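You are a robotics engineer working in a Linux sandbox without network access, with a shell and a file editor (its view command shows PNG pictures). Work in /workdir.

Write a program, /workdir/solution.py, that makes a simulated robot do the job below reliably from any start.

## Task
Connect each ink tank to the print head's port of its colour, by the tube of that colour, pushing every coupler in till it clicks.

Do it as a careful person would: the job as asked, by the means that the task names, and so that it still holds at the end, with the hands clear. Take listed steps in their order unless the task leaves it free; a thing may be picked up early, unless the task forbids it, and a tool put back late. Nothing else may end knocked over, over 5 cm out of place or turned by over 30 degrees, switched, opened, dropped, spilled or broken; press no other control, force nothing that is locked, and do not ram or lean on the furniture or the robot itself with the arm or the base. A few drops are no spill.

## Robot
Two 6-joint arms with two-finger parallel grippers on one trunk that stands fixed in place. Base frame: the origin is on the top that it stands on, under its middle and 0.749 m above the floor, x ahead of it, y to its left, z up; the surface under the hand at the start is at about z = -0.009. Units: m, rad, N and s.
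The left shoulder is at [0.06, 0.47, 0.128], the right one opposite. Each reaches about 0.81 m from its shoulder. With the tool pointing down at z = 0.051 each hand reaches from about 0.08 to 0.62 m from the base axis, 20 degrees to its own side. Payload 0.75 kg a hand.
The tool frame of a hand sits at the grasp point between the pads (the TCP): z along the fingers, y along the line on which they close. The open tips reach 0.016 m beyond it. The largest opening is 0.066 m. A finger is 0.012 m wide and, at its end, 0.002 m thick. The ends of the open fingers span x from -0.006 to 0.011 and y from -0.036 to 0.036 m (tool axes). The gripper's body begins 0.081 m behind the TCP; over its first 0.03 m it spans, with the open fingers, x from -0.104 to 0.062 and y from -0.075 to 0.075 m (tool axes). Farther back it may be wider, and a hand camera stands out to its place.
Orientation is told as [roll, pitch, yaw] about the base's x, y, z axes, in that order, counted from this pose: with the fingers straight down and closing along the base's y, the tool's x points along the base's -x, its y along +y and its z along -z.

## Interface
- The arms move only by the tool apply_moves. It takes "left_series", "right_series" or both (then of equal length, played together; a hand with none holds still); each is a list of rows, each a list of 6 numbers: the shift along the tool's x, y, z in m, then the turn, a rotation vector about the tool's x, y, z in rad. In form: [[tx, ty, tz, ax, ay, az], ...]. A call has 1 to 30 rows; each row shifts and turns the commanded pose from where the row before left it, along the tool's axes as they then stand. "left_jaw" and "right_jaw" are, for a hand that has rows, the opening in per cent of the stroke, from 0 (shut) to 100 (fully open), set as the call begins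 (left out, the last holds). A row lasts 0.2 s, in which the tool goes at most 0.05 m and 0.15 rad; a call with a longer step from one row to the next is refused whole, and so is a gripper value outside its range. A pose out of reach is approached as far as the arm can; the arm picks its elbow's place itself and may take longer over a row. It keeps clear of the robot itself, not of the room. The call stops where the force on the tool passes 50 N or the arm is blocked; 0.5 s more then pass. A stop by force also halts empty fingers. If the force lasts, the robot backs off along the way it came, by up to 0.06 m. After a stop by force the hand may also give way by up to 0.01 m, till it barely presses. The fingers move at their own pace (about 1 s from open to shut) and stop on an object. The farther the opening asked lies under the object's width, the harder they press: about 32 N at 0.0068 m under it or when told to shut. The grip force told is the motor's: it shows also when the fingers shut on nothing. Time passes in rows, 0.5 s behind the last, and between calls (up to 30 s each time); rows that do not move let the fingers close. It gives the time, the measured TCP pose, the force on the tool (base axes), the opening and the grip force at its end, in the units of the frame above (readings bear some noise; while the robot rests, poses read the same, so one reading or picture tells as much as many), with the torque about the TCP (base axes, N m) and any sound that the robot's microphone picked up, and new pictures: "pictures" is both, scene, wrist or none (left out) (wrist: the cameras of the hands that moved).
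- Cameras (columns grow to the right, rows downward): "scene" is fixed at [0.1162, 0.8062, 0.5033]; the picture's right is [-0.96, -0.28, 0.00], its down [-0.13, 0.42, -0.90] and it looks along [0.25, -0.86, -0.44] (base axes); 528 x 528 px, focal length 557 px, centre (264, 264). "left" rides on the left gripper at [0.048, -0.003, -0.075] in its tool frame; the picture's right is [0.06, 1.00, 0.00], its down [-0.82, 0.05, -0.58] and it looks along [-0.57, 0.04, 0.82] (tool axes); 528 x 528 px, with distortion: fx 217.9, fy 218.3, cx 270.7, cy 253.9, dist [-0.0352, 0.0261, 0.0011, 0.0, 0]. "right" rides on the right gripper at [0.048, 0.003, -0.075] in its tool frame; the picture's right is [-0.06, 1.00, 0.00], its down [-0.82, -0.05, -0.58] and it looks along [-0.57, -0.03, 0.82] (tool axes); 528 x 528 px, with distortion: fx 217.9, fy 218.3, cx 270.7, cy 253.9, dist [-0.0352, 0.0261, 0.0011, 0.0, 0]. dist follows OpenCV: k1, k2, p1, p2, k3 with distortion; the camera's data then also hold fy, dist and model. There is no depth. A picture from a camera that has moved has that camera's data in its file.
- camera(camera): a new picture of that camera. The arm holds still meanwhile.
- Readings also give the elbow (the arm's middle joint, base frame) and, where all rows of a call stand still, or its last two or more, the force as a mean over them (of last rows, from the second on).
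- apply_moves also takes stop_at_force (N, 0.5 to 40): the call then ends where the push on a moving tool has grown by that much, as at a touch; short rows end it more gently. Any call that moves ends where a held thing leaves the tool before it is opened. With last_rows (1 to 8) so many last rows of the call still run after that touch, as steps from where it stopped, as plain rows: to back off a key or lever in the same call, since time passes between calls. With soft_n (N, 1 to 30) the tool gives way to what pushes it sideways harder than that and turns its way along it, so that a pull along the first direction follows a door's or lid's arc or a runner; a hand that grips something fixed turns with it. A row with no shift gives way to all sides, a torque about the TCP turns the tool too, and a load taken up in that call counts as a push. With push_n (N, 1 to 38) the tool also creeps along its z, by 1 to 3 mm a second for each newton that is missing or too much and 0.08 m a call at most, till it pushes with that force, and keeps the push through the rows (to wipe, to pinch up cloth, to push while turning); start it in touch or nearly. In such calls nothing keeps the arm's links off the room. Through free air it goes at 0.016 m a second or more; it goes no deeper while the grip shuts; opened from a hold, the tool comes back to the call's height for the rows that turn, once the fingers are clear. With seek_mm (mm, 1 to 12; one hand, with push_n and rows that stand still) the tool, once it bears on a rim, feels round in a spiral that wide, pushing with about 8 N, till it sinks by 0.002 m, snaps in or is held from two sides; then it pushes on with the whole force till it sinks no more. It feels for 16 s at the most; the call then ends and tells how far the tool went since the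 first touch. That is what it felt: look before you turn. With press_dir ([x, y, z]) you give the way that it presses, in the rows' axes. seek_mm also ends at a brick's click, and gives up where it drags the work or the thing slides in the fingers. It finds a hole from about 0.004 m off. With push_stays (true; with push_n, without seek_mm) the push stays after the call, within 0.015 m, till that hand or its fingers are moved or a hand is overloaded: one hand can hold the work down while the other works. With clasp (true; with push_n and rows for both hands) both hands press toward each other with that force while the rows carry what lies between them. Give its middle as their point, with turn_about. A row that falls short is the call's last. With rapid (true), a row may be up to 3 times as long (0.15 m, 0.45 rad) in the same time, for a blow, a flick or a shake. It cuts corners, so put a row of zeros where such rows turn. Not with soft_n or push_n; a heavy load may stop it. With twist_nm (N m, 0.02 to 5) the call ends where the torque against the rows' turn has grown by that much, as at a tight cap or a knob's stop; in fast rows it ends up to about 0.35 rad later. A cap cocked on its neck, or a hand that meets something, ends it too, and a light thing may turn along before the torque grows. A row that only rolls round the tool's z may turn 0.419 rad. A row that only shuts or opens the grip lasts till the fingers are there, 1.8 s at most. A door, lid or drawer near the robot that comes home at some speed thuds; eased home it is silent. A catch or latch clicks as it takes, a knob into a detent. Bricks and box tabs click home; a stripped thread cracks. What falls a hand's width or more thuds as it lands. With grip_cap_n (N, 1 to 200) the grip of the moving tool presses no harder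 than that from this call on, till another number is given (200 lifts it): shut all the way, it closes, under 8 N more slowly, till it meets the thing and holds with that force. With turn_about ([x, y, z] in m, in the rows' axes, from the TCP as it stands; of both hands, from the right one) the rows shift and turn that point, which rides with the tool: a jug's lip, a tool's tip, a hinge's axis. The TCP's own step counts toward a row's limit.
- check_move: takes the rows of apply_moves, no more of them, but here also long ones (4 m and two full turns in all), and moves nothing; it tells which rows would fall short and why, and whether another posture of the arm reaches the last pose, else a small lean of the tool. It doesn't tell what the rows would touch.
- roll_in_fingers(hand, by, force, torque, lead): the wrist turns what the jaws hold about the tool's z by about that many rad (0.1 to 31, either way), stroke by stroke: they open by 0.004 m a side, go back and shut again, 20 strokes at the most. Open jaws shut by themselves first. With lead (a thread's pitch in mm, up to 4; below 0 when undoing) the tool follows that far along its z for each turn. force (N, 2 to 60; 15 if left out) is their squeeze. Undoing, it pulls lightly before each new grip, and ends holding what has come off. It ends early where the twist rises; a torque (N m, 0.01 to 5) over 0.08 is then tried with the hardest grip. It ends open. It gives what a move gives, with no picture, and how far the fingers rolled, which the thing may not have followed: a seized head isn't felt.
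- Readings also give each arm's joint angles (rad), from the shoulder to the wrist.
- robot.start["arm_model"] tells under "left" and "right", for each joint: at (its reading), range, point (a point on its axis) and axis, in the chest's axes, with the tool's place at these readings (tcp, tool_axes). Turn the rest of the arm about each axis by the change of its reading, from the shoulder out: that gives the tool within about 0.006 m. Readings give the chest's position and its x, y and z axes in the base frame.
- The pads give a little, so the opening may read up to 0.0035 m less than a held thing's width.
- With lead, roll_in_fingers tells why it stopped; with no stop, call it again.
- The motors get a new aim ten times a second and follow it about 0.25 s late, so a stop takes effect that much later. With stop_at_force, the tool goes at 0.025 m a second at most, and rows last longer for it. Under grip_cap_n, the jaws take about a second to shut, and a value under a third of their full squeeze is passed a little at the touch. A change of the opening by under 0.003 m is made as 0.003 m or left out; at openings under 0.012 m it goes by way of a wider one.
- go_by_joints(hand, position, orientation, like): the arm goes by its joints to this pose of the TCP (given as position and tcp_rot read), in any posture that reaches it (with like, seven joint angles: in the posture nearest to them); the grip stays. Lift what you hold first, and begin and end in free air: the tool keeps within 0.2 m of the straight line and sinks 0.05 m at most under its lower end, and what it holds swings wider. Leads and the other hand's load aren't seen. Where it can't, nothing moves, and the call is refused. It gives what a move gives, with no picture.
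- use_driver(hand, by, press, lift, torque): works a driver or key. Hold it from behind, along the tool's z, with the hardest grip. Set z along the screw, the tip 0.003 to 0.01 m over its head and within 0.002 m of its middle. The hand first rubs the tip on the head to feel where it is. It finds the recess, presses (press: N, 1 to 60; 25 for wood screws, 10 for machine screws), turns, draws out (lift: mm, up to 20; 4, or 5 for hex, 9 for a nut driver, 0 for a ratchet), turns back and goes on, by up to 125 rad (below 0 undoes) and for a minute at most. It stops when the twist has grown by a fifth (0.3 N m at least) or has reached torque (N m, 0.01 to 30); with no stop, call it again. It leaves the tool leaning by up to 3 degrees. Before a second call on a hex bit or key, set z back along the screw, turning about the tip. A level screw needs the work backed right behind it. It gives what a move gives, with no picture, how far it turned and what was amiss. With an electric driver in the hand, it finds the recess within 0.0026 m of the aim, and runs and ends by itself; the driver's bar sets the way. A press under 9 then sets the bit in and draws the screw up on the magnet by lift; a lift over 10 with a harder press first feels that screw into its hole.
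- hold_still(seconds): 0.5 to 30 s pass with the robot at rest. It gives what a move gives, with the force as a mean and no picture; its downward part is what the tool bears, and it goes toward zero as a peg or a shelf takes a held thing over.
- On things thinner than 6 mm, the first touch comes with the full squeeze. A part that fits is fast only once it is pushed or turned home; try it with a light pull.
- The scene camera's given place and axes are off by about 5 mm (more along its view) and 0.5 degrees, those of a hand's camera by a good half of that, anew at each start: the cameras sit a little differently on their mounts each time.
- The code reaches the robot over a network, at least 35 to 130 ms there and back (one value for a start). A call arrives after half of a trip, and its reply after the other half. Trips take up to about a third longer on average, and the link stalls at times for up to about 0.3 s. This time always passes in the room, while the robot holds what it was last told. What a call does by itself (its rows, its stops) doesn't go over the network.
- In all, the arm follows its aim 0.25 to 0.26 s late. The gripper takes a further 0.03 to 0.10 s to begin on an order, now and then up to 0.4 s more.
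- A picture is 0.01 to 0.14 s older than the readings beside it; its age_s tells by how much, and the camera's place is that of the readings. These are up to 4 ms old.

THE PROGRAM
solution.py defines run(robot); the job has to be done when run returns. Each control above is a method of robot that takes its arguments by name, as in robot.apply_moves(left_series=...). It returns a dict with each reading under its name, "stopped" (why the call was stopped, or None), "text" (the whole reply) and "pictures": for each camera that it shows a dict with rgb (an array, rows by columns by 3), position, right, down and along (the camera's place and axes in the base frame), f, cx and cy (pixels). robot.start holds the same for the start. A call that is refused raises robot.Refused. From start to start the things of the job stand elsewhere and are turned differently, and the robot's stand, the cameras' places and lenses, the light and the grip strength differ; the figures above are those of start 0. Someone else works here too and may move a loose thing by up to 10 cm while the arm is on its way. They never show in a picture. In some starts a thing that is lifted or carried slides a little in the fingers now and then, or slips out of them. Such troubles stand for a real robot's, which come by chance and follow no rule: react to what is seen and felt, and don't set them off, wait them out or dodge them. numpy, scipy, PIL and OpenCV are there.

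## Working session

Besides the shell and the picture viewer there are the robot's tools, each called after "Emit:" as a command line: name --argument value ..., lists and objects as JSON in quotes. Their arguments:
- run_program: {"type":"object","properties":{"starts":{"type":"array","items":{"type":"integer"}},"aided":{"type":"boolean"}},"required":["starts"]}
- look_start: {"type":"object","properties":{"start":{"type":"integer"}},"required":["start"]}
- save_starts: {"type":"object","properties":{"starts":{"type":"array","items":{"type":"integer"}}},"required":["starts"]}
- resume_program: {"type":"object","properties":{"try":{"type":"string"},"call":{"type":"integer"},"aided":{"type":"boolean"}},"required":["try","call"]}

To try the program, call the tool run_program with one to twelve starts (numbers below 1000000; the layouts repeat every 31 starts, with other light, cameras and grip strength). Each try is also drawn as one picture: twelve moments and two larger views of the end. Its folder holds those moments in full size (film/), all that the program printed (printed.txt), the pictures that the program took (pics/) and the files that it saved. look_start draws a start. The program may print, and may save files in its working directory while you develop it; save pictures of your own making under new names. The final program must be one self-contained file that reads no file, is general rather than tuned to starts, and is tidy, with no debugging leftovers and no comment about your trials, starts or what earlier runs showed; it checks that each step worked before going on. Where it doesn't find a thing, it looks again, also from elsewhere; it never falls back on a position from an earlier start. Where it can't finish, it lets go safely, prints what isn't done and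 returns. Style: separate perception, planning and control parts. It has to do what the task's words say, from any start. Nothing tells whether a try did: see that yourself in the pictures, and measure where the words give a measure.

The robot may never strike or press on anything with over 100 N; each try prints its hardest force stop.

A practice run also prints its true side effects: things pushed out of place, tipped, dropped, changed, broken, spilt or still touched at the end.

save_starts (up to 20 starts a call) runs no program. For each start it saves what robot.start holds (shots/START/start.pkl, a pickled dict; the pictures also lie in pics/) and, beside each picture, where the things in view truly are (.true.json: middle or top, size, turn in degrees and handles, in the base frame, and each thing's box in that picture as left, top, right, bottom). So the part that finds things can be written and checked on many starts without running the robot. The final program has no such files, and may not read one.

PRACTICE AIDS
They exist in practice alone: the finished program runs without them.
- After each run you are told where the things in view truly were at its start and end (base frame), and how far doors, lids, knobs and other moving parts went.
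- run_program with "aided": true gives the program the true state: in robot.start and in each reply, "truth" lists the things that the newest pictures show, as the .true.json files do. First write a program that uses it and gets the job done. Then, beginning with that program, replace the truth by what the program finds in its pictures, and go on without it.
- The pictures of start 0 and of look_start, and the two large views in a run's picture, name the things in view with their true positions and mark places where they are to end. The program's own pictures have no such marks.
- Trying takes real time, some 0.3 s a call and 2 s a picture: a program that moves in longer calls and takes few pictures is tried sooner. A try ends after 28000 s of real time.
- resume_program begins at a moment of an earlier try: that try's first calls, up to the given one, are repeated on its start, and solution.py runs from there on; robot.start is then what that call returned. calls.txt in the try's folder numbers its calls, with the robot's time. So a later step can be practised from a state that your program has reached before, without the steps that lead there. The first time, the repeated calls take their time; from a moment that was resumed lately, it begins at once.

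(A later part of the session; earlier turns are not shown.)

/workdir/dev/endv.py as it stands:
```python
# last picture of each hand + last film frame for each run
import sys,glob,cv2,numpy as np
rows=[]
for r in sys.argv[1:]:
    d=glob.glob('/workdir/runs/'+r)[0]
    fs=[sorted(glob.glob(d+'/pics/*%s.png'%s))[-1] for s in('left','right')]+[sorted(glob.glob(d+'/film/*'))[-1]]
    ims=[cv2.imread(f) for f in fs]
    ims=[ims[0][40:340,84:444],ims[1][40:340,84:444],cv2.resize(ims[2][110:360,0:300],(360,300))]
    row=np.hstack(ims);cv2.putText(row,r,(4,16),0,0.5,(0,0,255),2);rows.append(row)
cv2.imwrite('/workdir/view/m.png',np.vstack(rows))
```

Emit:
run_program --starts '[3000,3001,3002,3003,3004,3005,3006,3007]'

```text
start 3000: the program ran to its end; ended at 589 s after 304 calls; force stops 0; side effects: none; picture: runs/030_start3000/film.png
truly, at the start (base frame, m): magenta ink tube middle [0.211, 0.09, -0.004]; magenta coupler middle [0.194, 0.337, -0.001], turned -162.0 degrees; magenta coupler middle [0.225, -0.166, -0.001], turned 45.0 degrees; black ink tube middle [0.254, 0.025, -0.004]; black coupler middle [0.184, 0.275, 0.0], turned -62.0 degrees; black coupler middle [0.29, -0.236, -0.001], turned 105.0 degrees; cyan ink tube middle [0.444, -0.02, -0.005]; cyan coupler middle [0.438, 0.244, -0.001], turned 73.0 degrees; cyan coupler middle [0.451, -0.284, -0.001], turned 84.0 degrees; yellow ink tube middle [0.401, -0.09, -0.005]; yellow coupler middle [0.398, 0.167, -0.001], turned -42.0 degrees; yellow coupler middle [0.378, -0.351, -0.001], turned 111.0 degrees
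truly, at the end (base frame, m): magenta ink tube middle [0.348, 0.012, 0.026]; magenta coupler middle [0.439, 0.209, 0.039], turned 77.0 degrees; magenta coupler middle [0.441, -0.181, 0.038], turned 155.0 degrees; black ink tube middle [0.314, -0.024, 0.014]; black coupler middle [0.438, 0.105, 0.039], turned -152.0 degrees; black coupler middle [0.441, -0.138, 0.039], turned 166.0 degrees; cyan ink tube middle [0.337, 0.08, 0.017]; cyan coupler middle [0.438, 0.261, 0.039], turned 140.0 degrees; cyan coupler middle [0.441, -0.095, 0.038], turned 172.0 degrees; yellow ink tube middle [0.314, 0.032, 0.011]; yellow coupler middle [0.439, 0.157, 0.039], turned 61.0 degrees; yellow coupler middle [0.44, -0.053, 0.039], turned 130.0 degrees; leaf print fabric bolt middle [0.691, -0.483, 0.017], turned -3.0 degrees

start 3001: the program ran to its end; ended at 565 s after 305 calls; force stops 0; side effects: none; picture: runs/030_start3001/film.png
truly, at the start (base frame, m): magenta ink tube middle [0.175, 0.064, -0.004]; magenta coupler middle [0.22, 0.32, -0.001], turned -13.0 degrees; magenta coupler middle [0.083, -0.18, -0.001], turned 85.0 degrees; black ink tube middle [0.187, 0.048, -0.006]; black coupler middle [0.096, 0.295, -0.001], turned 89.0 degrees; black coupler middle [0.309, -0.185, -0.001], turned 128.0 degrees; cyan ink tube middle [0.402, 0.125, -0.004]; cyan coupler middle [0.384, 0.385, -0.001], turned 44.0 degrees; cyan coupler middle [0.363, -0.133, -0.001], turned -102.0 degrees; yellow ink tube middle [0.36, 0.076, -0.006]; yellow coupler middle [0.252, 0.315, -0.001], turned 97.0 degrees; yellow coupler middle [0.431, -0.174, -0.001], turned -35.0 degrees
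truly, at the end (base frame, m): magenta ink tube middle [0.342, 0.102, 0.024]; magenta coupler middle [0.418, 0.307, 0.039], turned -139.0 degrees; magenta coupler middle [0.448, -0.081, 0.038], turned 97.0 degrees; black ink tube middle [0.311, 0.066, 0.015]; black coupler middle [0.427, 0.204, 0.038], turned 88.0 degrees; black coupler middle [0.445, -0.039, 0.038], turned 156.0 degrees; cyan ink tube middle [0.327, 0.174, 0.012]; cyan coupler middle [0.415, 0.359, 0.039], turned 98.0 degrees; cyan coupler middle [0.442, 0.003, 0.038], turned -95.0 degrees; yellow ink tube middle [0.306, 0.125, 0.011]; yellow coupler middle [0.423, 0.255, 0.038], turned -67.0 degrees; yellow coupler middle [0.438, 0.045, 0.038], turned -87.0 degrees

start 3002: the program ran to its end; ended at 616 s after 317 calls; force stops 0; side effects: none; picture: runs/030_start3002/film.png
truly, at the start (base frame, m): magenta ink tube middle [0.176, -0.074, -0.001]; magenta coupler middle [0.202, 0.158, 0.004], turned 117.0 degrees; magenta coupler middle [0.017, -0.271, 0.004], turned 48.0 degrees; black ink tube middle [0.288, 0.002, 0.001]; black coupler middle [0.234, 0.252, 0.004], turned 138.0 degrees; black coupler middle [0.28, -0.259, 0.004], turned 27.0 degrees; cyan ink tube middle [0.26, -0.115, -0.001]; cyan coupler middle [0.356, 0.127, 0.004], turned 73.0 degrees; cyan coupler middle [0.166, -0.359, 0.004], turned 80.0 degrees; yellow ink tube middle [0.253, -0.153, 0.001]; yellow coupler middle [0.276, 0.11, 0.004], turned 80.0 degrees; yellow coupler middle [0.227, -0.415, 0.004], turned 94.0 degrees
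truly, at the end (base frame, m): magenta ink tube middle [0.252, -0.083, 0.031]; magenta coupler middle [0.363, 0.104, 0.044], turned 35.0 degrees; magenta coupler middle [0.323, -0.285, 0.045], turned 11.0 degrees; black ink tube middle [0.224, -0.081, 0.02]; black coupler middle [0.352, 0.0, 0.044], turned 39.0 degrees; black coupler middle [0.328, -0.242, 0.044], turned 128.0 degrees; cyan ink tube middle [0.254, -0.025, 0.018]; cyan coupler middle [0.368, 0.157, 0.044], turned 43.0 degrees; cyan coupler middle [0.332, -0.199, 0.044], turned 137.0 degrees; yellow ink tube middle [0.217, -0.049, 0.017]; yellow coupler middle [0.356, 0.052, 0.044], turned 4.0 degrees; yellow coupler middle [0.336, -0.156, 0.044], turned 152.0 degrees; leaf print fabric bolt middle [0.54, -0.611, 0.021], turned -9.0 degrees; table sign middle [0.655, 0.423, 0.047], turned -82.0 degrees

start 3003: the simulator could not run this start; take another

start 3004: the program ran to its end; ended at 658 s after 341 calls; force stops 0; side effects: none; picture: runs/030_start3004/film.png
truly, at the start (base frame, m): magenta ink tube middle [0.126, -0.075, -0.005]; magenta coupler middle [0.096, 0.187, -0.001], turned 71.0 degrees; magenta coupler middle [0.139, -0.339, -0.001], turned 84.0 degrees; black ink tube middle [0.274, -0.087, -0.004]; black coupler middle [0.31, 0.172, -0.001], turned -109.0 degrees; black coupler middle [0.184, -0.32, -0.001], turned -21.0 degrees; cyan ink tube middle [0.309, 0.113, -0.005]; cyan coupler middle [0.399, 0.338, -0.001], turned -17.0 degrees; cyan coupler middle [0.357, -0.134, -0.001], turned 105.0 degrees; yellow ink tube middle [0.388, -0.105, -0.005]; yellow coupler middle [0.406, 0.156, -0.001], turned 58.0 degrees; yellow coupler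 middle [0.31, -0.355, -0.001], turned 179.0 degrees
truly, at the end (base frame, m): magenta ink tube middle [0.321, 0.006, 0.026]; magenta coupler middle [0.425, 0.198, 0.041], turned 153.0 degrees; magenta coupler middle [0.398, -0.194, 0.04], turned 116.0 degrees; black ink tube middle [0.284, -0.025, 0.012]; black coupler middle [0.418, 0.091, 0.04], turned 20.0 degrees; black coupler middle [0.401, -0.15, 0.04], turned 124.0 degrees; cyan ink tube middle [0.314, 0.075, 0.014]; cyan coupler middle [0.429, 0.252, 0.04], turned 19.0 degrees; cyan coupler middle [0.404, -0.106, 0.04], turned 144.0 degrees; yellow ink tube middle [0.298, 0.058, 0.015]; yellow coupler middle [0.421, 0.145, 0.04], turned -94.0 degrees; yellow coupler middle [0.407, -0.063, 0.04], turned 104.0 degrees; leaf print fabric bolt middle [0.627, -0.512, 0.016], turned -7.0 degrees

start 3005: the program ran to its end; ended at 679 s after 351 calls; force stops 0; side effects: none; picture: runs/030_start3005/film.png
truly, at the start (base frame, m): magenta ink tube middle [0.135, 0.058, 0.0]; magenta coupler middle [0.195, 0.298, 0.005], turned 32.0 degrees; magenta coupler middle [0.215, -0.175, 0.005], turned 140.0 degrees; black ink tube middle [0.427, 0.161, 0.0]; black coupler middle [0.502, 0.414, 0.005], turned 73.0 degrees; black coupler middle [0.353, -0.092, 0.005], turned 76.0 degrees; cyan ink tube middle [0.443, -0.048, 0.003]; cyan coupler middle [0.354, 0.187, 0.005], turned -46.0 degrees; cyan coupler middle [0.492, -0.303, 0.005], turned -71.0 degrees; yellow ink tube middle [0.338, 0.047, 0.0]; yellow coupler middle [0.379, 0.303, 0.005], turned 34.0 degrees; yellow coupler middle [0.349, -0.216, 0.005], turned 80.0 degrees
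truly, at the end (base frame, m): magenta ink tube middle [0.376, 0.053, 0.035]; magenta coupler middle [0.489, 0.239, 0.045], turned -130.0 degrees; magenta coupler middle [0.448, -0.15, 0.045], turned 135.0 degrees; black ink tube middle [0.344, 0.035, 0.02]; black coupler middle [0.477, 0.135, 0.045], turned 54.0 degrees; black coupler middle [0.452, -0.107, 0.045], turned -96.0 degrees; cyan ink tube middle [0.376, 0.119, 0.018]; cyan coupler middle [0.495, 0.291, 0.045], turned 9.0 degrees; cyan coupler middle [0.455, -0.064, 0.045], turned 157.0 degrees; yellow ink tube middle [0.343, 0.088, 0.02]; yellow coupler middle [0.483, 0.187, 0.045], turned 158.0 degrees; yellow coupler middle [0.461, -0.022, 0.045], turned -107.0 degrees; leaf print fabric bolt middle [0.662, -0.477, 0.023], turned -9.0 degrees

start 3006: the program ran to its end; ended at 722 s after 366 calls; force stops 0; side effects: none; picture: runs/030_start3006/film.png
truly, at the start (base frame, m): magenta ink tube middle [0.12, -0.013, 0.001]; magenta coupler middle [0.091, 0.242, 0.005], turned 87.0 degrees; magenta coupler middle [0.029, -0.232, 0.005], turned -24.0 degrees; black ink tube middle [0.178, 0.139, 0.002]; black coupler middle [0.15, 0.369, 0.005], turned 165.0 degrees; black coupler middle [0.106, -0.103, 0.005], turned -116.0 degrees; cyan ink tube middle [0.317, 0.159, 0.001]; cyan coupler middle [0.381, 0.406, 0.005], turned 12.0 degrees; cyan coupler middle [0.33, -0.102, 0.005], turned 83.0 degrees; yellow ink tube middle [0.293, -0.014, 0.001]; yellow coupler middle [0.282, 0.247, 0.005], turned 108.0 degrees; yellow coupler middle [0.372, -0.239, 0.005], turned 49.0 degrees
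truly, at the end (base frame, m): magenta ink tube middle [0.259, 0.084, 0.032]; magenta coupler middle [0.373, 0.268, 0.045], turned 170.0 degrees; magenta coupler middle [0.328, -0.118, 0.045], turned 99.0 degrees; black ink tube middle [0.222, 0.061, 0.019]; black coupler middle [0.36, 0.166, 0.045], turned 133.0 degrees; black coupler middle [0.334, -0.076, 0.045], turned 116.0 degrees; cyan ink tube middle [0.268, 0.145, 0.023]; cyan coupler middle [0.379, 0.32, 0.045], turned -96.0 degrees; cyan coupler middle [0.337, -0.034, 0.044], turned 162.0 degrees; yellow ink tube middle [0.237, 0.087, 0.019]; yellow coupler middle [0.367, 0.217, 0.044], turned -1.0 degrees; yellow coupler middle [0.342, 0.008, 0.045], turned 166.0 degrees; leaf print fabric bolt middle [0.54, -0.449, 0.021], turned -10.0 degrees; table sign middle [0.669, 0.583, 0.049], turned -83.0 degrees

start 3007: the program ran to its end; ended at 553 s after 275 calls; force stops 0; side effects: none; picture: runs/030_start3007/film.png
truly, at the start (base frame, m): magenta ink tube middle [0.117, 0.1, -0.006]; magenta coupler middle [0.23, 0.334, -0.001], turned -20.0 degrees; magenta coupler middle [0.1, -0.144, -0.001], turned 122.0 degrees; black ink tube middle [0.247, 0.002, -0.006]; black coupler middle [0.261, 0.259, -0.001], turned -63.0 degrees; black coupler middle [0.223, -0.259, -0.001], turned 66.0 degrees; cyan ink tube middle [0.262, 0.115, -0.004]; cyan coupler middle [0.373, 0.345, -0.001], turned 48.0 degrees; cyan coupler middle [0.291, -0.114, -0.001], turned -43.0 degrees; yellow ink tube middle [0.404, 0.052, -0.006]; yellow coupler middle [0.368, 0.297, -0.001], turned 0.0 degrees; yellow coupler middle [0.331, -0.195, -0.001], turned 67.0 degrees
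truly, at the end (base frame, m): magenta ink tube middle [0.352, 0.084, 0.028]; magenta coupler middle [0.457, 0.275, 0.041], turned 120.0 degrees; magenta coupler middle [0.429, -0.117, 0.04], turned 126.0 degrees; black ink tube middle [0.314, 0.044, 0.015]; black coupler middle [0.449, 0.167, 0.04], turned 68.0 degrees; black coupler middle [0.432, -0.073, 0.04], turned 128.0 degrees; cyan ink tube middle [0.345, 0.155, 0.021]; cyan coupler middle [0.46, 0.329, 0.04], turned 43.0 degrees; cyan coupler middle [0.435, -0.029, 0.04], turned 120.0 degrees; yellow ink tube middle [0.316, 0.119, 0.011]; yellow coupler middle [0.454, 0.221, 0.04], turned 46.0 degrees; yellow coupler middle [0.438, 0.015, 0.04], turned -105.0 degrees; leaf print fabric bolt middle [0.657, -0.436, 0.018], turned -7.0 degrees
```

```bash
cd /workdir && wc -c runs/030_*/printed.txt; ls runs | grep -E '_start(27|58|89|120|151|182|213|244|3003)$'
```

```text
0 runs/030_start3000/printed.txt
0 runs/030_start3001/printed.txt
0 runs/030_start3002/printed.txt
0 runs/030_start3004/printed.txt
0 runs/030_start3005/printed.txt
0 runs/030_start3006/printed.txt
0 runs/030_start3007/printed.txt
0 total
018_start27
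025_start151
```

View /workdir/view/m.png

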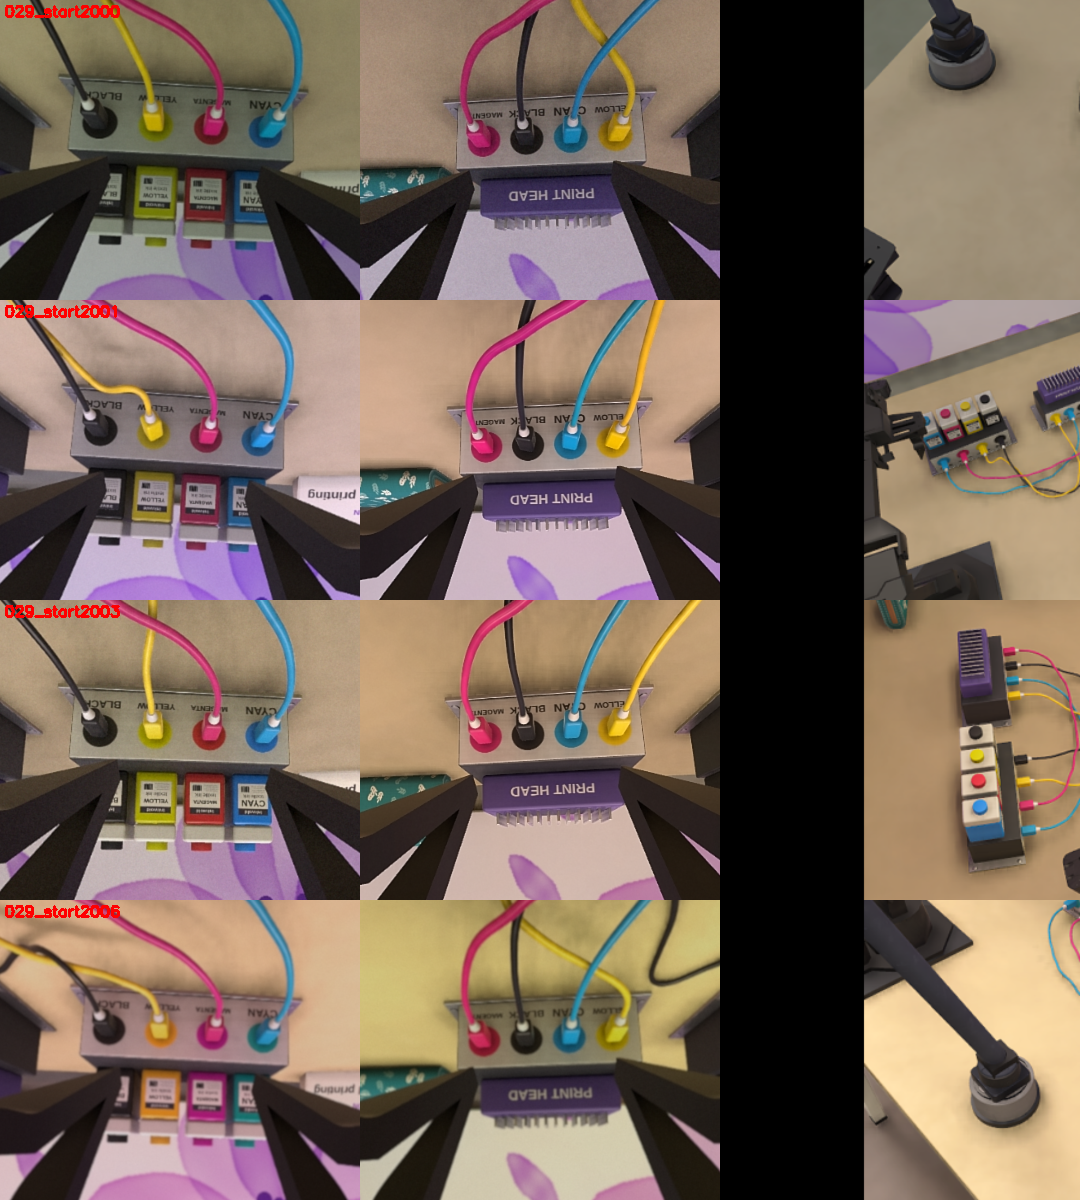

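Emit:
run_program --starts '[3034,4000,4001,4002,4003,4004,4005,4006,4007]'

```text
start 3034: the simulator could not run this start; take another

start 4000: the program ran to its end; ended at 597 s after 312 calls; force stops 0; side effects: none; picture: runs/031_start4000/film.png
truly, at the start (base frame, m): magenta ink tube middle [0.13, 0.101, 0.002]; magenta coupler middle [0.157, 0.35, 0.007], turned 127.0 degrees; magenta coupler middle [0.106, -0.15, 0.007], turned 136.0 degrees; black ink tube middle [0.226, 0.153, 0.002]; black coupler middle [0.226, 0.393, 0.007], turned 178.0 degrees; black coupler middle [0.213, -0.084, 0.007], turned -116.0 degrees; cyan ink tube middle [0.294, 0.074, 0.002]; cyan coupler middle [0.36, 0.307, 0.007], turned 71.0 degrees; cyan coupler middle [0.372, -0.155, 0.007], turned -93.0 degrees; yellow ink tube middle [0.419, -0.029, 0.003]; yellow coupler middle [0.36, 0.223, 0.007], turned -163.0 degrees; yellow coupler middle [0.423, -0.29, 0.007], turned -58.0 degrees
truly, at the end (base frame, m): magenta ink tube middle [0.331, 0.076, 0.034]; magenta coupler middle [0.429, 0.27, 0.047], turned -23.0 degrees; magenta coupler middle [0.416, -0.121, 0.048], turned -36.0 degrees; black ink tube middle [0.295, 0.051, 0.022]; black coupler middle [0.425, 0.165, 0.047], turned 41.0 degrees; black coupler middle [0.418, -0.078, 0.047], turned 91.0 degrees; cyan ink tube middle [0.326, 0.154, 0.02]; cyan coupler middle [0.431, 0.323, 0.047], turned -24.0 degrees; cyan coupler middle [0.418, -0.035, 0.047], turned 129.0 degrees; yellow ink tube middle [0.297, 0.104, 0.02]; yellow coupler middle [0.427, 0.217, 0.047], turned -28.0 degrees; yellow coupler middle [0.42, 0.008, 0.047], turned -99.0 degrees; leaf print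 fabric bolt middle [0.655, -0.432, 0.023], turned -5.0 degrees

start 4001: the program ran to its end; ended at 550 s after 280 calls; force stops 0; side effects: none; picture: runs/031_start4001/film.png
truly, at the start (base frame, m): magenta ink tube middle [0.134, -0.021, 0.002]; magenta coupler middle [0.211, 0.224, 0.006], turned -30.0 degrees; magenta coupler middle [0.102, -0.267, 0.006], turned 152.0 degrees; black ink tube middle [0.11, 0.023, 0.002]; black coupler middle [0.118, 0.282, 0.006], turned 100.0 degrees; black coupler middle [0.206, -0.201, 0.006], turned 23.0 degrees; cyan ink tube middle [0.297, 0.075, 0.001]; cyan coupler middle [0.256, 0.336, 0.006], turned 88.0 degrees; cyan coupler middle [0.314, -0.186, 0.006], turned -7.0 degrees; yellow ink tube middle [0.347, 0.131, 0.001]; yellow coupler middle [0.303, 0.392, 0.006], turned 87.0 degrees; yellow coupler middle [0.392, -0.13, 0.006], turned 98.0 degrees
truly, at the end (base frame, m): magenta ink tube middle [0.304, 0.054, 0.034]; magenta coupler middle [0.377, 0.258, 0.047], turned -176.0 degrees; magenta coupler middle [0.412, -0.134, 0.047], turned 35.0 degrees; black ink tube middle [0.272, 0.018, 0.02]; black coupler middle [0.388, 0.15, 0.047], turned 95.0 degrees; black coupler middle [0.409, -0.09, 0.047], turned 125.0 degrees; cyan ink tube middle [0.29, 0.121, 0.019]; cyan coupler middle [0.374, 0.312, 0.047], turned -2.0 degrees; yellow ink tube middle [0.263, 0.085, 0.02]; yellow coupler middle [0.383, 0.204, 0.047], turned 10.0 degrees; yellow coupler middle [0.4, -0.002, 0.047], turned 127.0 degrees; table sign middle [0.608, 0.625, 0.046], turned -71.0 degrees; leaf print fabric bolt middle [0.688, -0.412, 0.023], turned 2.0 degrees

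start 4002: the program ran to its end; ended at 622 s after 313 calls; force stops 0; side effects: none; picture: runs/031_start4002/film.png
truly, at the start (base frame, m): magenta ink tube middle [0.095, 0.069, -0.003]; magenta coupler middle [0.046, 0.326, 0.001], turned 28.0 degrees; magenta coupler middle [0.106, -0.194, 0.001], turned 88.0 degrees; black ink tube middle [0.26, 0.26, -0.001]; black coupler middle [0.387, 0.488, 0.001], turned 68.0 degrees; black coupler middle [0.21, 0.008, 0.002], turned -88.0 degrees; cyan ink tube middle [0.213, 0.085, -0.003]; cyan coupler middle [0.249, 0.345, 0.001], turned -80.0 degrees; cyan coupler middle [0.162, -0.175, 0.001], turned 23.0 degrees; yellow ink tube middle [0.344, -0.026, -0.003]; yellow coupler middle [0.364, 0.236, 0.001], turned 64.0 degrees; yellow coupler middle [0.378, -0.286, 0.001], turned 101.0 degrees
truly, at the end (base frame, m): magenta ink tube middle [0.299, 0.109, 0.031]; magenta coupler middle [0.404, 0.302, 0.042], turned 8.0 degrees; magenta coupler middle [0.378, -0.091, 0.042], turned 143.0 degrees; black ink tube middle [0.277, 0.113, 0.017]; black coupler middle [0.397, 0.194, 0.042], turned 67.0 degrees; black coupler middle [0.38, -0.047, 0.042], turned 149.0 degrees; cyan ink tube middle [0.296, 0.176, 0.015]; cyan coupler middle [0.408, 0.355, 0.043], turned -166.0 degrees; cyan coupler middle [0.384, -0.002, 0.042], turned 157.0 degrees; yellow ink tube middle [0.269, 0.165, 0.017]; yellow coupler middle [0.401, 0.248, 0.042], turned -94.0 degrees; yellow coupler middle [0.387, 0.041, 0.042], turned -96.0 degrees; leaf print fabric bolt middle [0.608, -0.408, 0.017], turned -7.0 degrees

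start 4003: the program ran to its end; ended at 537 s after 283 calls; force stops 0; side effects: none; picture: runs/031_start4003/film.png
truly, at the start (base frame, m): magenta ink tube middle [0.226, 0.086, -0.004]; magenta coupler middle [0.175, 0.335, 0.001], turned 56.0 degrees; magenta coupler middle [0.171, -0.161, 0.001], turned 58.0 degrees; black ink tube middle [0.293, 0.256, -0.002]; black coupler middle [0.258, 0.517, 0.001], turned 93.0 degrees; black coupler middle [0.368, 0.006, 0.001], turned -68.0 degrees; cyan ink tube middle [0.311, 0.07, -0.004]; cyan coupler middle [0.324, 0.327, 0.001], turned 104.0 degrees; cyan coupler middle [0.311, -0.186, 0.001], turned 117.0 degrees; yellow ink tube middle [0.376, 0.082, -0.004]; yellow coupler middle [0.391, 0.343, 0.001], turned 47.0 degrees; yellow coupler middle [0.389, -0.182, 0.001], turned 63.0 degrees
truly, at the end (base frame, m): magenta ink tube middle [0.362, 0.142, 0.028]; magenta coupler middle [0.447, 0.343, 0.041], turned -139.0 degrees; magenta coupler middle [0.459, -0.048, 0.041], turned 80.0 degrees; black ink tube middle [0.339, 0.145, 0.017]; black coupler middle [0.451, 0.238, 0.041], turned 46.0 degrees; black coupler middle [0.458, -0.005, 0.041], turned -90.0 degrees; cyan ink tube middle [0.351, 0.202, 0.017]; cyan coupler middle [0.445, 0.395, 0.041], turned 111.0 degrees; cyan coupler middle [0.457, 0.039, 0.041], turned -90.0 degrees; yellow ink tube middle [0.325, 0.203, 0.015]; yellow coupler middle [0.449, 0.29, 0.041], turned 18.0 degrees; yellow coupler middle [0.455, 0.082, 0.041], turned -89.0 degrees

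start 4004: the program ran to its end; ended at 583 s after 311 calls; force stops 0; side effects: none; picture: runs/031_start4004/film.png
truly, at the start (base frame, m): magenta ink tube middle [0.07, -0.02, -0.004]; magenta coupler middle [0.088, 0.24, 0.0], turned 76.0 degrees; magenta coupler middle [0.111, -0.268, 0.0], turned -131.0 degrees; black ink tube middle [0.167, 0.094, -0.004]; black coupler middle [0.241, 0.343, 0.0], turned 86.0 degrees; black coupler middle [0.162, -0.154, 0.0], turned -122.0 degrees; cyan ink tube middle [0.277, 0.193, -0.003]; cyan coupler middle [0.32, 0.438, 0.0], turned -131.0 degrees; cyan coupler middle [0.188, -0.051, 0.0], turned -19.0 degrees; yellow ink tube middle [0.251, 0.023, -0.003]; yellow coupler middle [0.271, 0.278, 0.0], turned -83.0 degrees; yellow coupler middle [0.205, -0.23, 0.0], turned -112.0 degrees
truly, at the end (base frame, m): magenta ink tube middle [0.247, 0.079, 0.026]; magenta coupler middle [0.334, 0.276, 0.039], turned 102.0 degrees; magenta coupler middle [0.344, -0.111, 0.039], turned 75.0 degrees; black ink tube middle [0.215, 0.058, 0.015]; black coupler middle [0.337, 0.175, 0.038], turned 46.0 degrees; black coupler middle [0.343, -0.07, 0.039], turned 38.0 degrees; cyan ink tube middle [0.235, 0.146, 0.017]; cyan coupler middle [0.333, 0.327, 0.039], turned 108.0 degrees; cyan coupler middle [0.342, -0.028, 0.038], turned 174.0 degrees; yellow ink tube middle [0.21, 0.112, 0.012]; yellow coupler middle [0.335, 0.225, 0.038], turned 38.0 degrees; yellow coupler middle [0.341, 0.013, 0.039], turned 134.0 degrees; leaf print fabric bolt middle [0.599, -0.41, 0.017], turned -1.0 degrees; table sign middle [0.581, 0.63, 0.041], turned -74.0 degrees

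start 4005: the program ran to its end; ended at 602 s after 324 calls; force stops 0; side effects: none; picture: runs/031_start4005/film.png
truly, at the start (base frame, m): magenta ink tube middle [0.115, 0.017, 0.0]; magenta coupler middle [0.219, 0.256, 0.005], turned 64.0 degrees; magenta coupler middle [0.085, -0.228, 0.005], turned 134.0 degrees; black ink tube middle [0.304, 0.19, 0.0]; black coupler middle [0.313, 0.451, 0.005], turned 96.0 degrees; black coupler middle [0.221, -0.056, 0.005], turned 49.0 degrees; cyan ink tube middle [0.332, -0.003, 0.002]; cyan coupler middle [0.25, 0.244, 0.005], turned -82.0 degrees; cyan coupler middle [0.407, -0.253, 0.005], turned 155.0 degrees; yellow ink tube middle [0.347, 0.057, 0.003]; yellow coupler middle [0.386, 0.316, 0.005], turned 93.0 degrees; yellow coupler middle [0.328, -0.198, 0.005], turned -59.0 degrees
truly, at the end (base frame, m): magenta ink tube middle [0.354, 0.076, 0.03]; magenta coupler middle [0.443, 0.275, 0.046], turned 163.0 degrees; magenta coupler middle [0.453, -0.117, 0.046], turned -177.0 degrees; black ink tube middle [0.34, 0.073, 0.023]; black coupler middle [0.446, 0.168, 0.046], turned 56.0 degrees; black coupler middle [0.452, -0.074, 0.046], turned 128.0 degrees; cyan ink tube middle [0.347, 0.143, 0.021]; cyan coupler middle [0.442, 0.328, 0.046], turned 142.0 degrees; yellow ink tube middle [0.322, 0.098, 0.018]; yellow coupler middle [0.445, 0.221, 0.046], turned 32.0 degrees; yellow coupler middle [0.45, 0.014, 0.046], turned -93.0 degrees

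start 4006: the program ran to its end; ended at 551 s after 300 calls; force stops 0; side effects: none; picture: runs/031_start4006/film.png
truly, at the start (base frame, m): magenta ink tube middle [0.217, 0.202, -0.004]; magenta coupler middle [0.302, 0.451, 0.001], turned -148.0 degrees; magenta coupler middle [0.151, -0.054, 0.001], turned 48.0 degrees; black ink tube middle [0.216, 0.082, -0.003]; black coupler middle [0.223, 0.346, 0.001], turned -87.0 degrees; black coupler middle [0.205, -0.182, 0.001], turned 89.0 degrees; cyan ink tube middle [0.26, 0.009, -0.004]; cyan coupler middle [0.404, 0.218, 0.001], turned -144.0 degrees; cyan coupler middle [0.216, -0.243, 0.001], turned 61.0 degrees; yellow ink tube middle [0.35, 0.015, -0.004]; yellow coupler middle [0.391, 0.277, 0.001], turned 75.0 degrees; yellow coupler middle [0.324, -0.248, 0.001], turned 94.0 degrees
truly, at the end (base frame, m): magenta ink tube middle [0.306, 0.106, 0.027]; magenta coupler middle [0.419, 0.289, 0.041], turned -36.0 degrees; magenta coupler middle [0.379, -0.1, 0.041], turned 166.0 degrees; black ink tube middle [0.272, 0.066, 0.017]; black coupler middle [0.409, 0.183, 0.042], turned 154.0 degrees; black coupler middle [0.384, -0.058, 0.041], turned 52.0 degrees; cyan ink tube middle [0.306, 0.163, 0.016]; cyan coupler middle [0.424, 0.342, 0.041], turned -23.0 degrees; cyan coupler middle [0.389, -0.014, 0.041], turned -163.0 degrees; yellow ink tube middle [0.311, 0.13, 0.022]; yellow coupler middle [0.414, 0.236, 0.041], turned -40.0 degrees; yellow coupler middle [0.392, 0.029, 0.041], turned -107.0 degrees; leaf print fabric bolt middle [0.598, -0.426, 0.018], turned -9.0 degrees

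start 4007: the program ran to its end; ended at 608 s after 333 calls; force stops 0; side effects: none; picture: runs/031_start4007/film.png
truly, at the start (base frame, m): magenta ink tube middle [0.076, -0.035, 0.0]; magenta coupler middle [0.085, 0.228, 0.005], turned 69.0 degrees; magenta coupler middle [0.067, -0.299, 0.005], turned 92.0 degrees; black ink tube middle [0.196, 0.125, 0.002]; black coupler middle [0.194, 0.388, 0.005], turned 109.0 degrees; black coupler middle [0.223, -0.135, 0.005], turned -78.0 degrees; cyan ink tube middle [0.193, -0.119, 0.0]; cyan coupler middle [0.12, 0.126, 0.005], turned 112.0 degrees; cyan coupler middle [0.182, -0.379, 0.005], turned 55.0 degrees; yellow ink tube middle [0.315, -0.1, 0.0]; yellow coupler middle [0.31, 0.155, 0.005], turned 62.0 degrees; yellow coupler middle [0.388, -0.345, 0.005], turned 76.0 degrees
truly, at the end (base frame, m): magenta ink tube middle [0.266, -0.009, 0.031]; magenta coupler middle [0.353, 0.19, 0.045], turned 153.0 degrees; magenta coupler middle [0.363, -0.199, 0.044], turned 156.0 degrees; black ink tube middle [0.235, -0.031, 0.019]; black coupler middle [0.356, 0.086, 0.044], turned 61.0 degrees; black coupler middle [0.362, -0.157, 0.044], turned -170.0 degrees; cyan ink tube middle [0.253, 0.057, 0.025]; cyan coupler middle [0.351, 0.242, 0.044], turned 8.0 degrees; cyan coupler middle [0.361, -0.114, 0.044], turned 140.0 degrees; yellow ink tube middle [0.232, 0.014, 0.017]; yellow coupler middle [0.354, 0.138, 0.044], turned 19.0 degrees; yellow coupler middle [0.36, -0.072, 0.044], turned -179.0 degrees; table sign middle [0.601, 0.543, 0.046], turned -74.0 degrees; leaf print fabric bolt middle [0.619, -0.497, 0.023], turned -1.0 degrees
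```

```bash
cd /workdir && wc -c runs/031_*/printed.txt; python3 dev/endv.py 031_start4001 031_start4005; ls runs/018_start27 runs/025_start151; tail -3 runs/018_start27/calls.txt runs/025_start151/calls.txt 2>/dev/null || (tail -n 3 runs/018_start27/calls.txt; tail -n 3 runs/025_start151/calls.txt); tail -n 5 runs/018_start27/printed.txt | cut -c1-200; tail -n 5 runs/025_start151/printed.txt | cut -c1-200; ls runs | grep -E '^03[01]'; python3 -c "print(3003%31,3034%31,151%31)"
```

```text
0 runs/031_start4000/printed.txt
0 runs/031_start4001/printed.txt
0 runs/031_start4002/printed.txt
0 runs/031_start4003/printed.txt
0 runs/031_start4004/printed.txt
0 runs/031_start4005/printed.txt
0 runs/031_start4006/printed.txt
0 runs/031_start4007/printed.txt
0 total
runs/018_start27:
calls.txt
film
film.png
log.pkl
log.txt
pics
printed.txt
solution.py

runs/025_start151:
calls.txt
film
film.png
log.pkl
log.txt
pics
printed.txt
solution.py
276 550.3 s camera
277 557.6 s apply_moves
278 559.1 s apply_moves
304 580.7 s camera
305 587.7 s apply_moves
306 588.9 s apply_moves
030_start3000
030_start3001
030_start3002
030_start3004
030_start3005
030_start3006
030_start3007
031_start4000
031_start4001
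031_start4002
031_start4003
031_start4004
031_start4005
031_start4006
031_start4007
27 27 27
```

View /workdir/view/m.png

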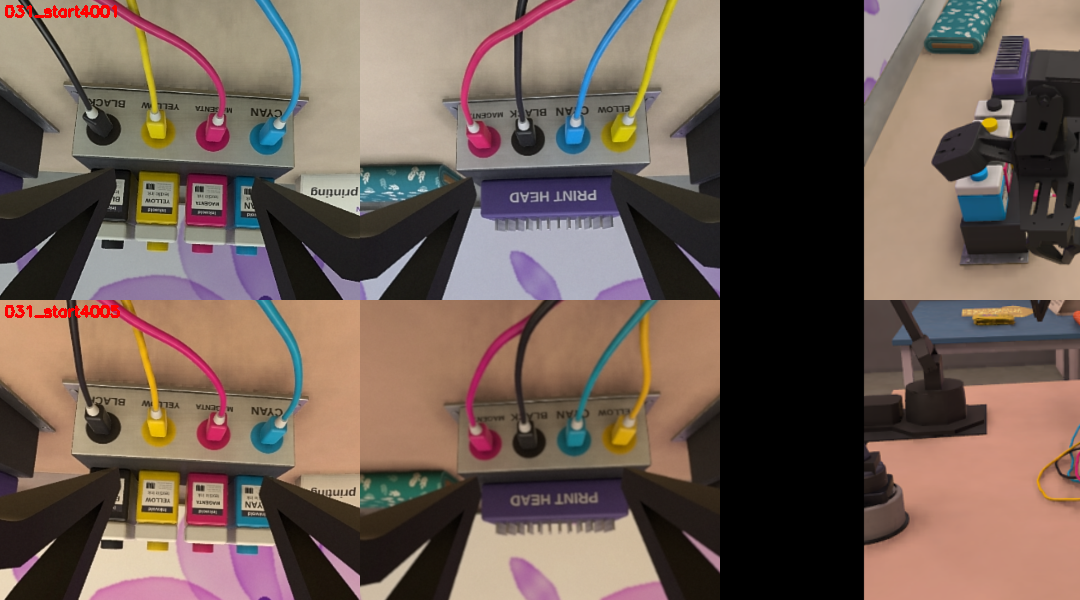

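Emit:
look_start --start 3003

```text
start 3003: the simulator could not run this start; take another
```

Emit:
run_program --starts '[58,89,1019]'

```text
start 58: the program ran to its end; ended at 542 s after 286 calls; force stops 0; side effects: none; picture: runs/033_start58/film.png
truly, at the start (base frame, m): magenta ink tube middle [0.182, 0.125, -0.002]; magenta coupler middle [0.125, 0.356, 0.002], turned -139.0 degrees; magenta coupler middle [0.174, -0.13, 0.002], turned 132.0 degrees; black ink tube middle [0.361, -0.009, -0.002]; black coupler middle [0.317, 0.25, 0.002], turned 79.0 degrees; black coupler middle [0.4, -0.268, 0.002], turned 111.0 degrees; cyan ink tube middle [0.307, 0.029, -0.002]; cyan coupler middle [0.248, 0.284, 0.002], turned 81.0 degrees; cyan coupler middle [0.33, -0.231, 0.002], turned 29.0 degrees; yellow ink tube middle [0.268, -0.007, -0.002]; yellow coupler middle [0.229, 0.252, 0.002], turned 97.0 degrees; yellow coupler middle [0.268, -0.269, 0.002], turned -12.0 degrees
truly, at the end (base frame, m): magenta ink tube middle [0.302, 0.024, 0.029]; magenta coupler middle [0.374, 0.228, 0.041], turned 64.0 degrees; magenta coupler middle [0.414, -0.158, 0.042], turned 61.0 degrees; black ink tube middle [0.275, 0.019, 0.016]; black coupler middle [0.386, 0.127, 0.041], turned 33.0 degrees; black coupler middle [0.411, -0.116, 0.041], turned 166.0 degrees; cyan ink tube middle [0.299, 0.075, 0.017]; cyan coupler middle [0.37, 0.279, 0.042], turned 178.0 degrees; cyan coupler middle [0.406, -0.075, 0.042], turned 0.0 degrees; yellow ink tube middle [0.264, 0.053, 0.016]; yellow coupler middle [0.381, 0.177, 0.041], turned 22.0 degrees; yellow coupler middle [0.402, -0.034, 0.042], turned 35.0 degrees; table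 sign middle [0.595, 0.599, 0.047], turned -70.0 degrees; leaf print fabric bolt middle [0.691, -0.436, 0.022], turned 3.0 degrees

start 89: the simulator could not run this start; take another

start 1019: the simulator could not run this start; take another
```

```bash
cd /workdir && wc -c runs/033_start58/printed.txt && md5sum solution.py runs/033_start58/solution.py runs/028_start1001/solution.py && grep -nE "open\(|pickle|truth|imwrite|imread" solution.py; grep -nE "^(import|from) " solution.py; grep -n -i "click" solution.py | head -20
```

```text
0 runs/033_start58/printed.txt
9ce534f87014541147057318508f828b  solution.py
9ce534f87014541147057318508f828b  runs/033_start58/solution.py
9ce534f87014541147057318508f828b  runs/028_start1001/solution.py
10:import itertools
11:from collections import Counter
12:from dataclasses import dataclass
14:import cv2
15:import numpy as np
16:from scipy.optimize import least_squares
17:from scipy.spatial.transform import Rotation
5:pushed in till it clicks.
1333:        """Pushes harder step by step, up to the `most` force, and then eases off; tells whether it clicked.
1337:        clicks = self.sounds["snap"]
1341:        while pressing and self.sounds["snap"] == clicks and max(1.5 * force, np.linalg.norm(self.force)) < most:
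1348:        return self.sounds["snap"] > clicks
1721:        clicked = arm.push(mouth, nose, most=40, deepest=NOSE_LENGTH + 0.003)
1722:        (self.plugged if clicked else self.unlatched).add(end)
1836:            print(f"Not done: the {side} end of the {ink} tube is not clicked into its port.")
```

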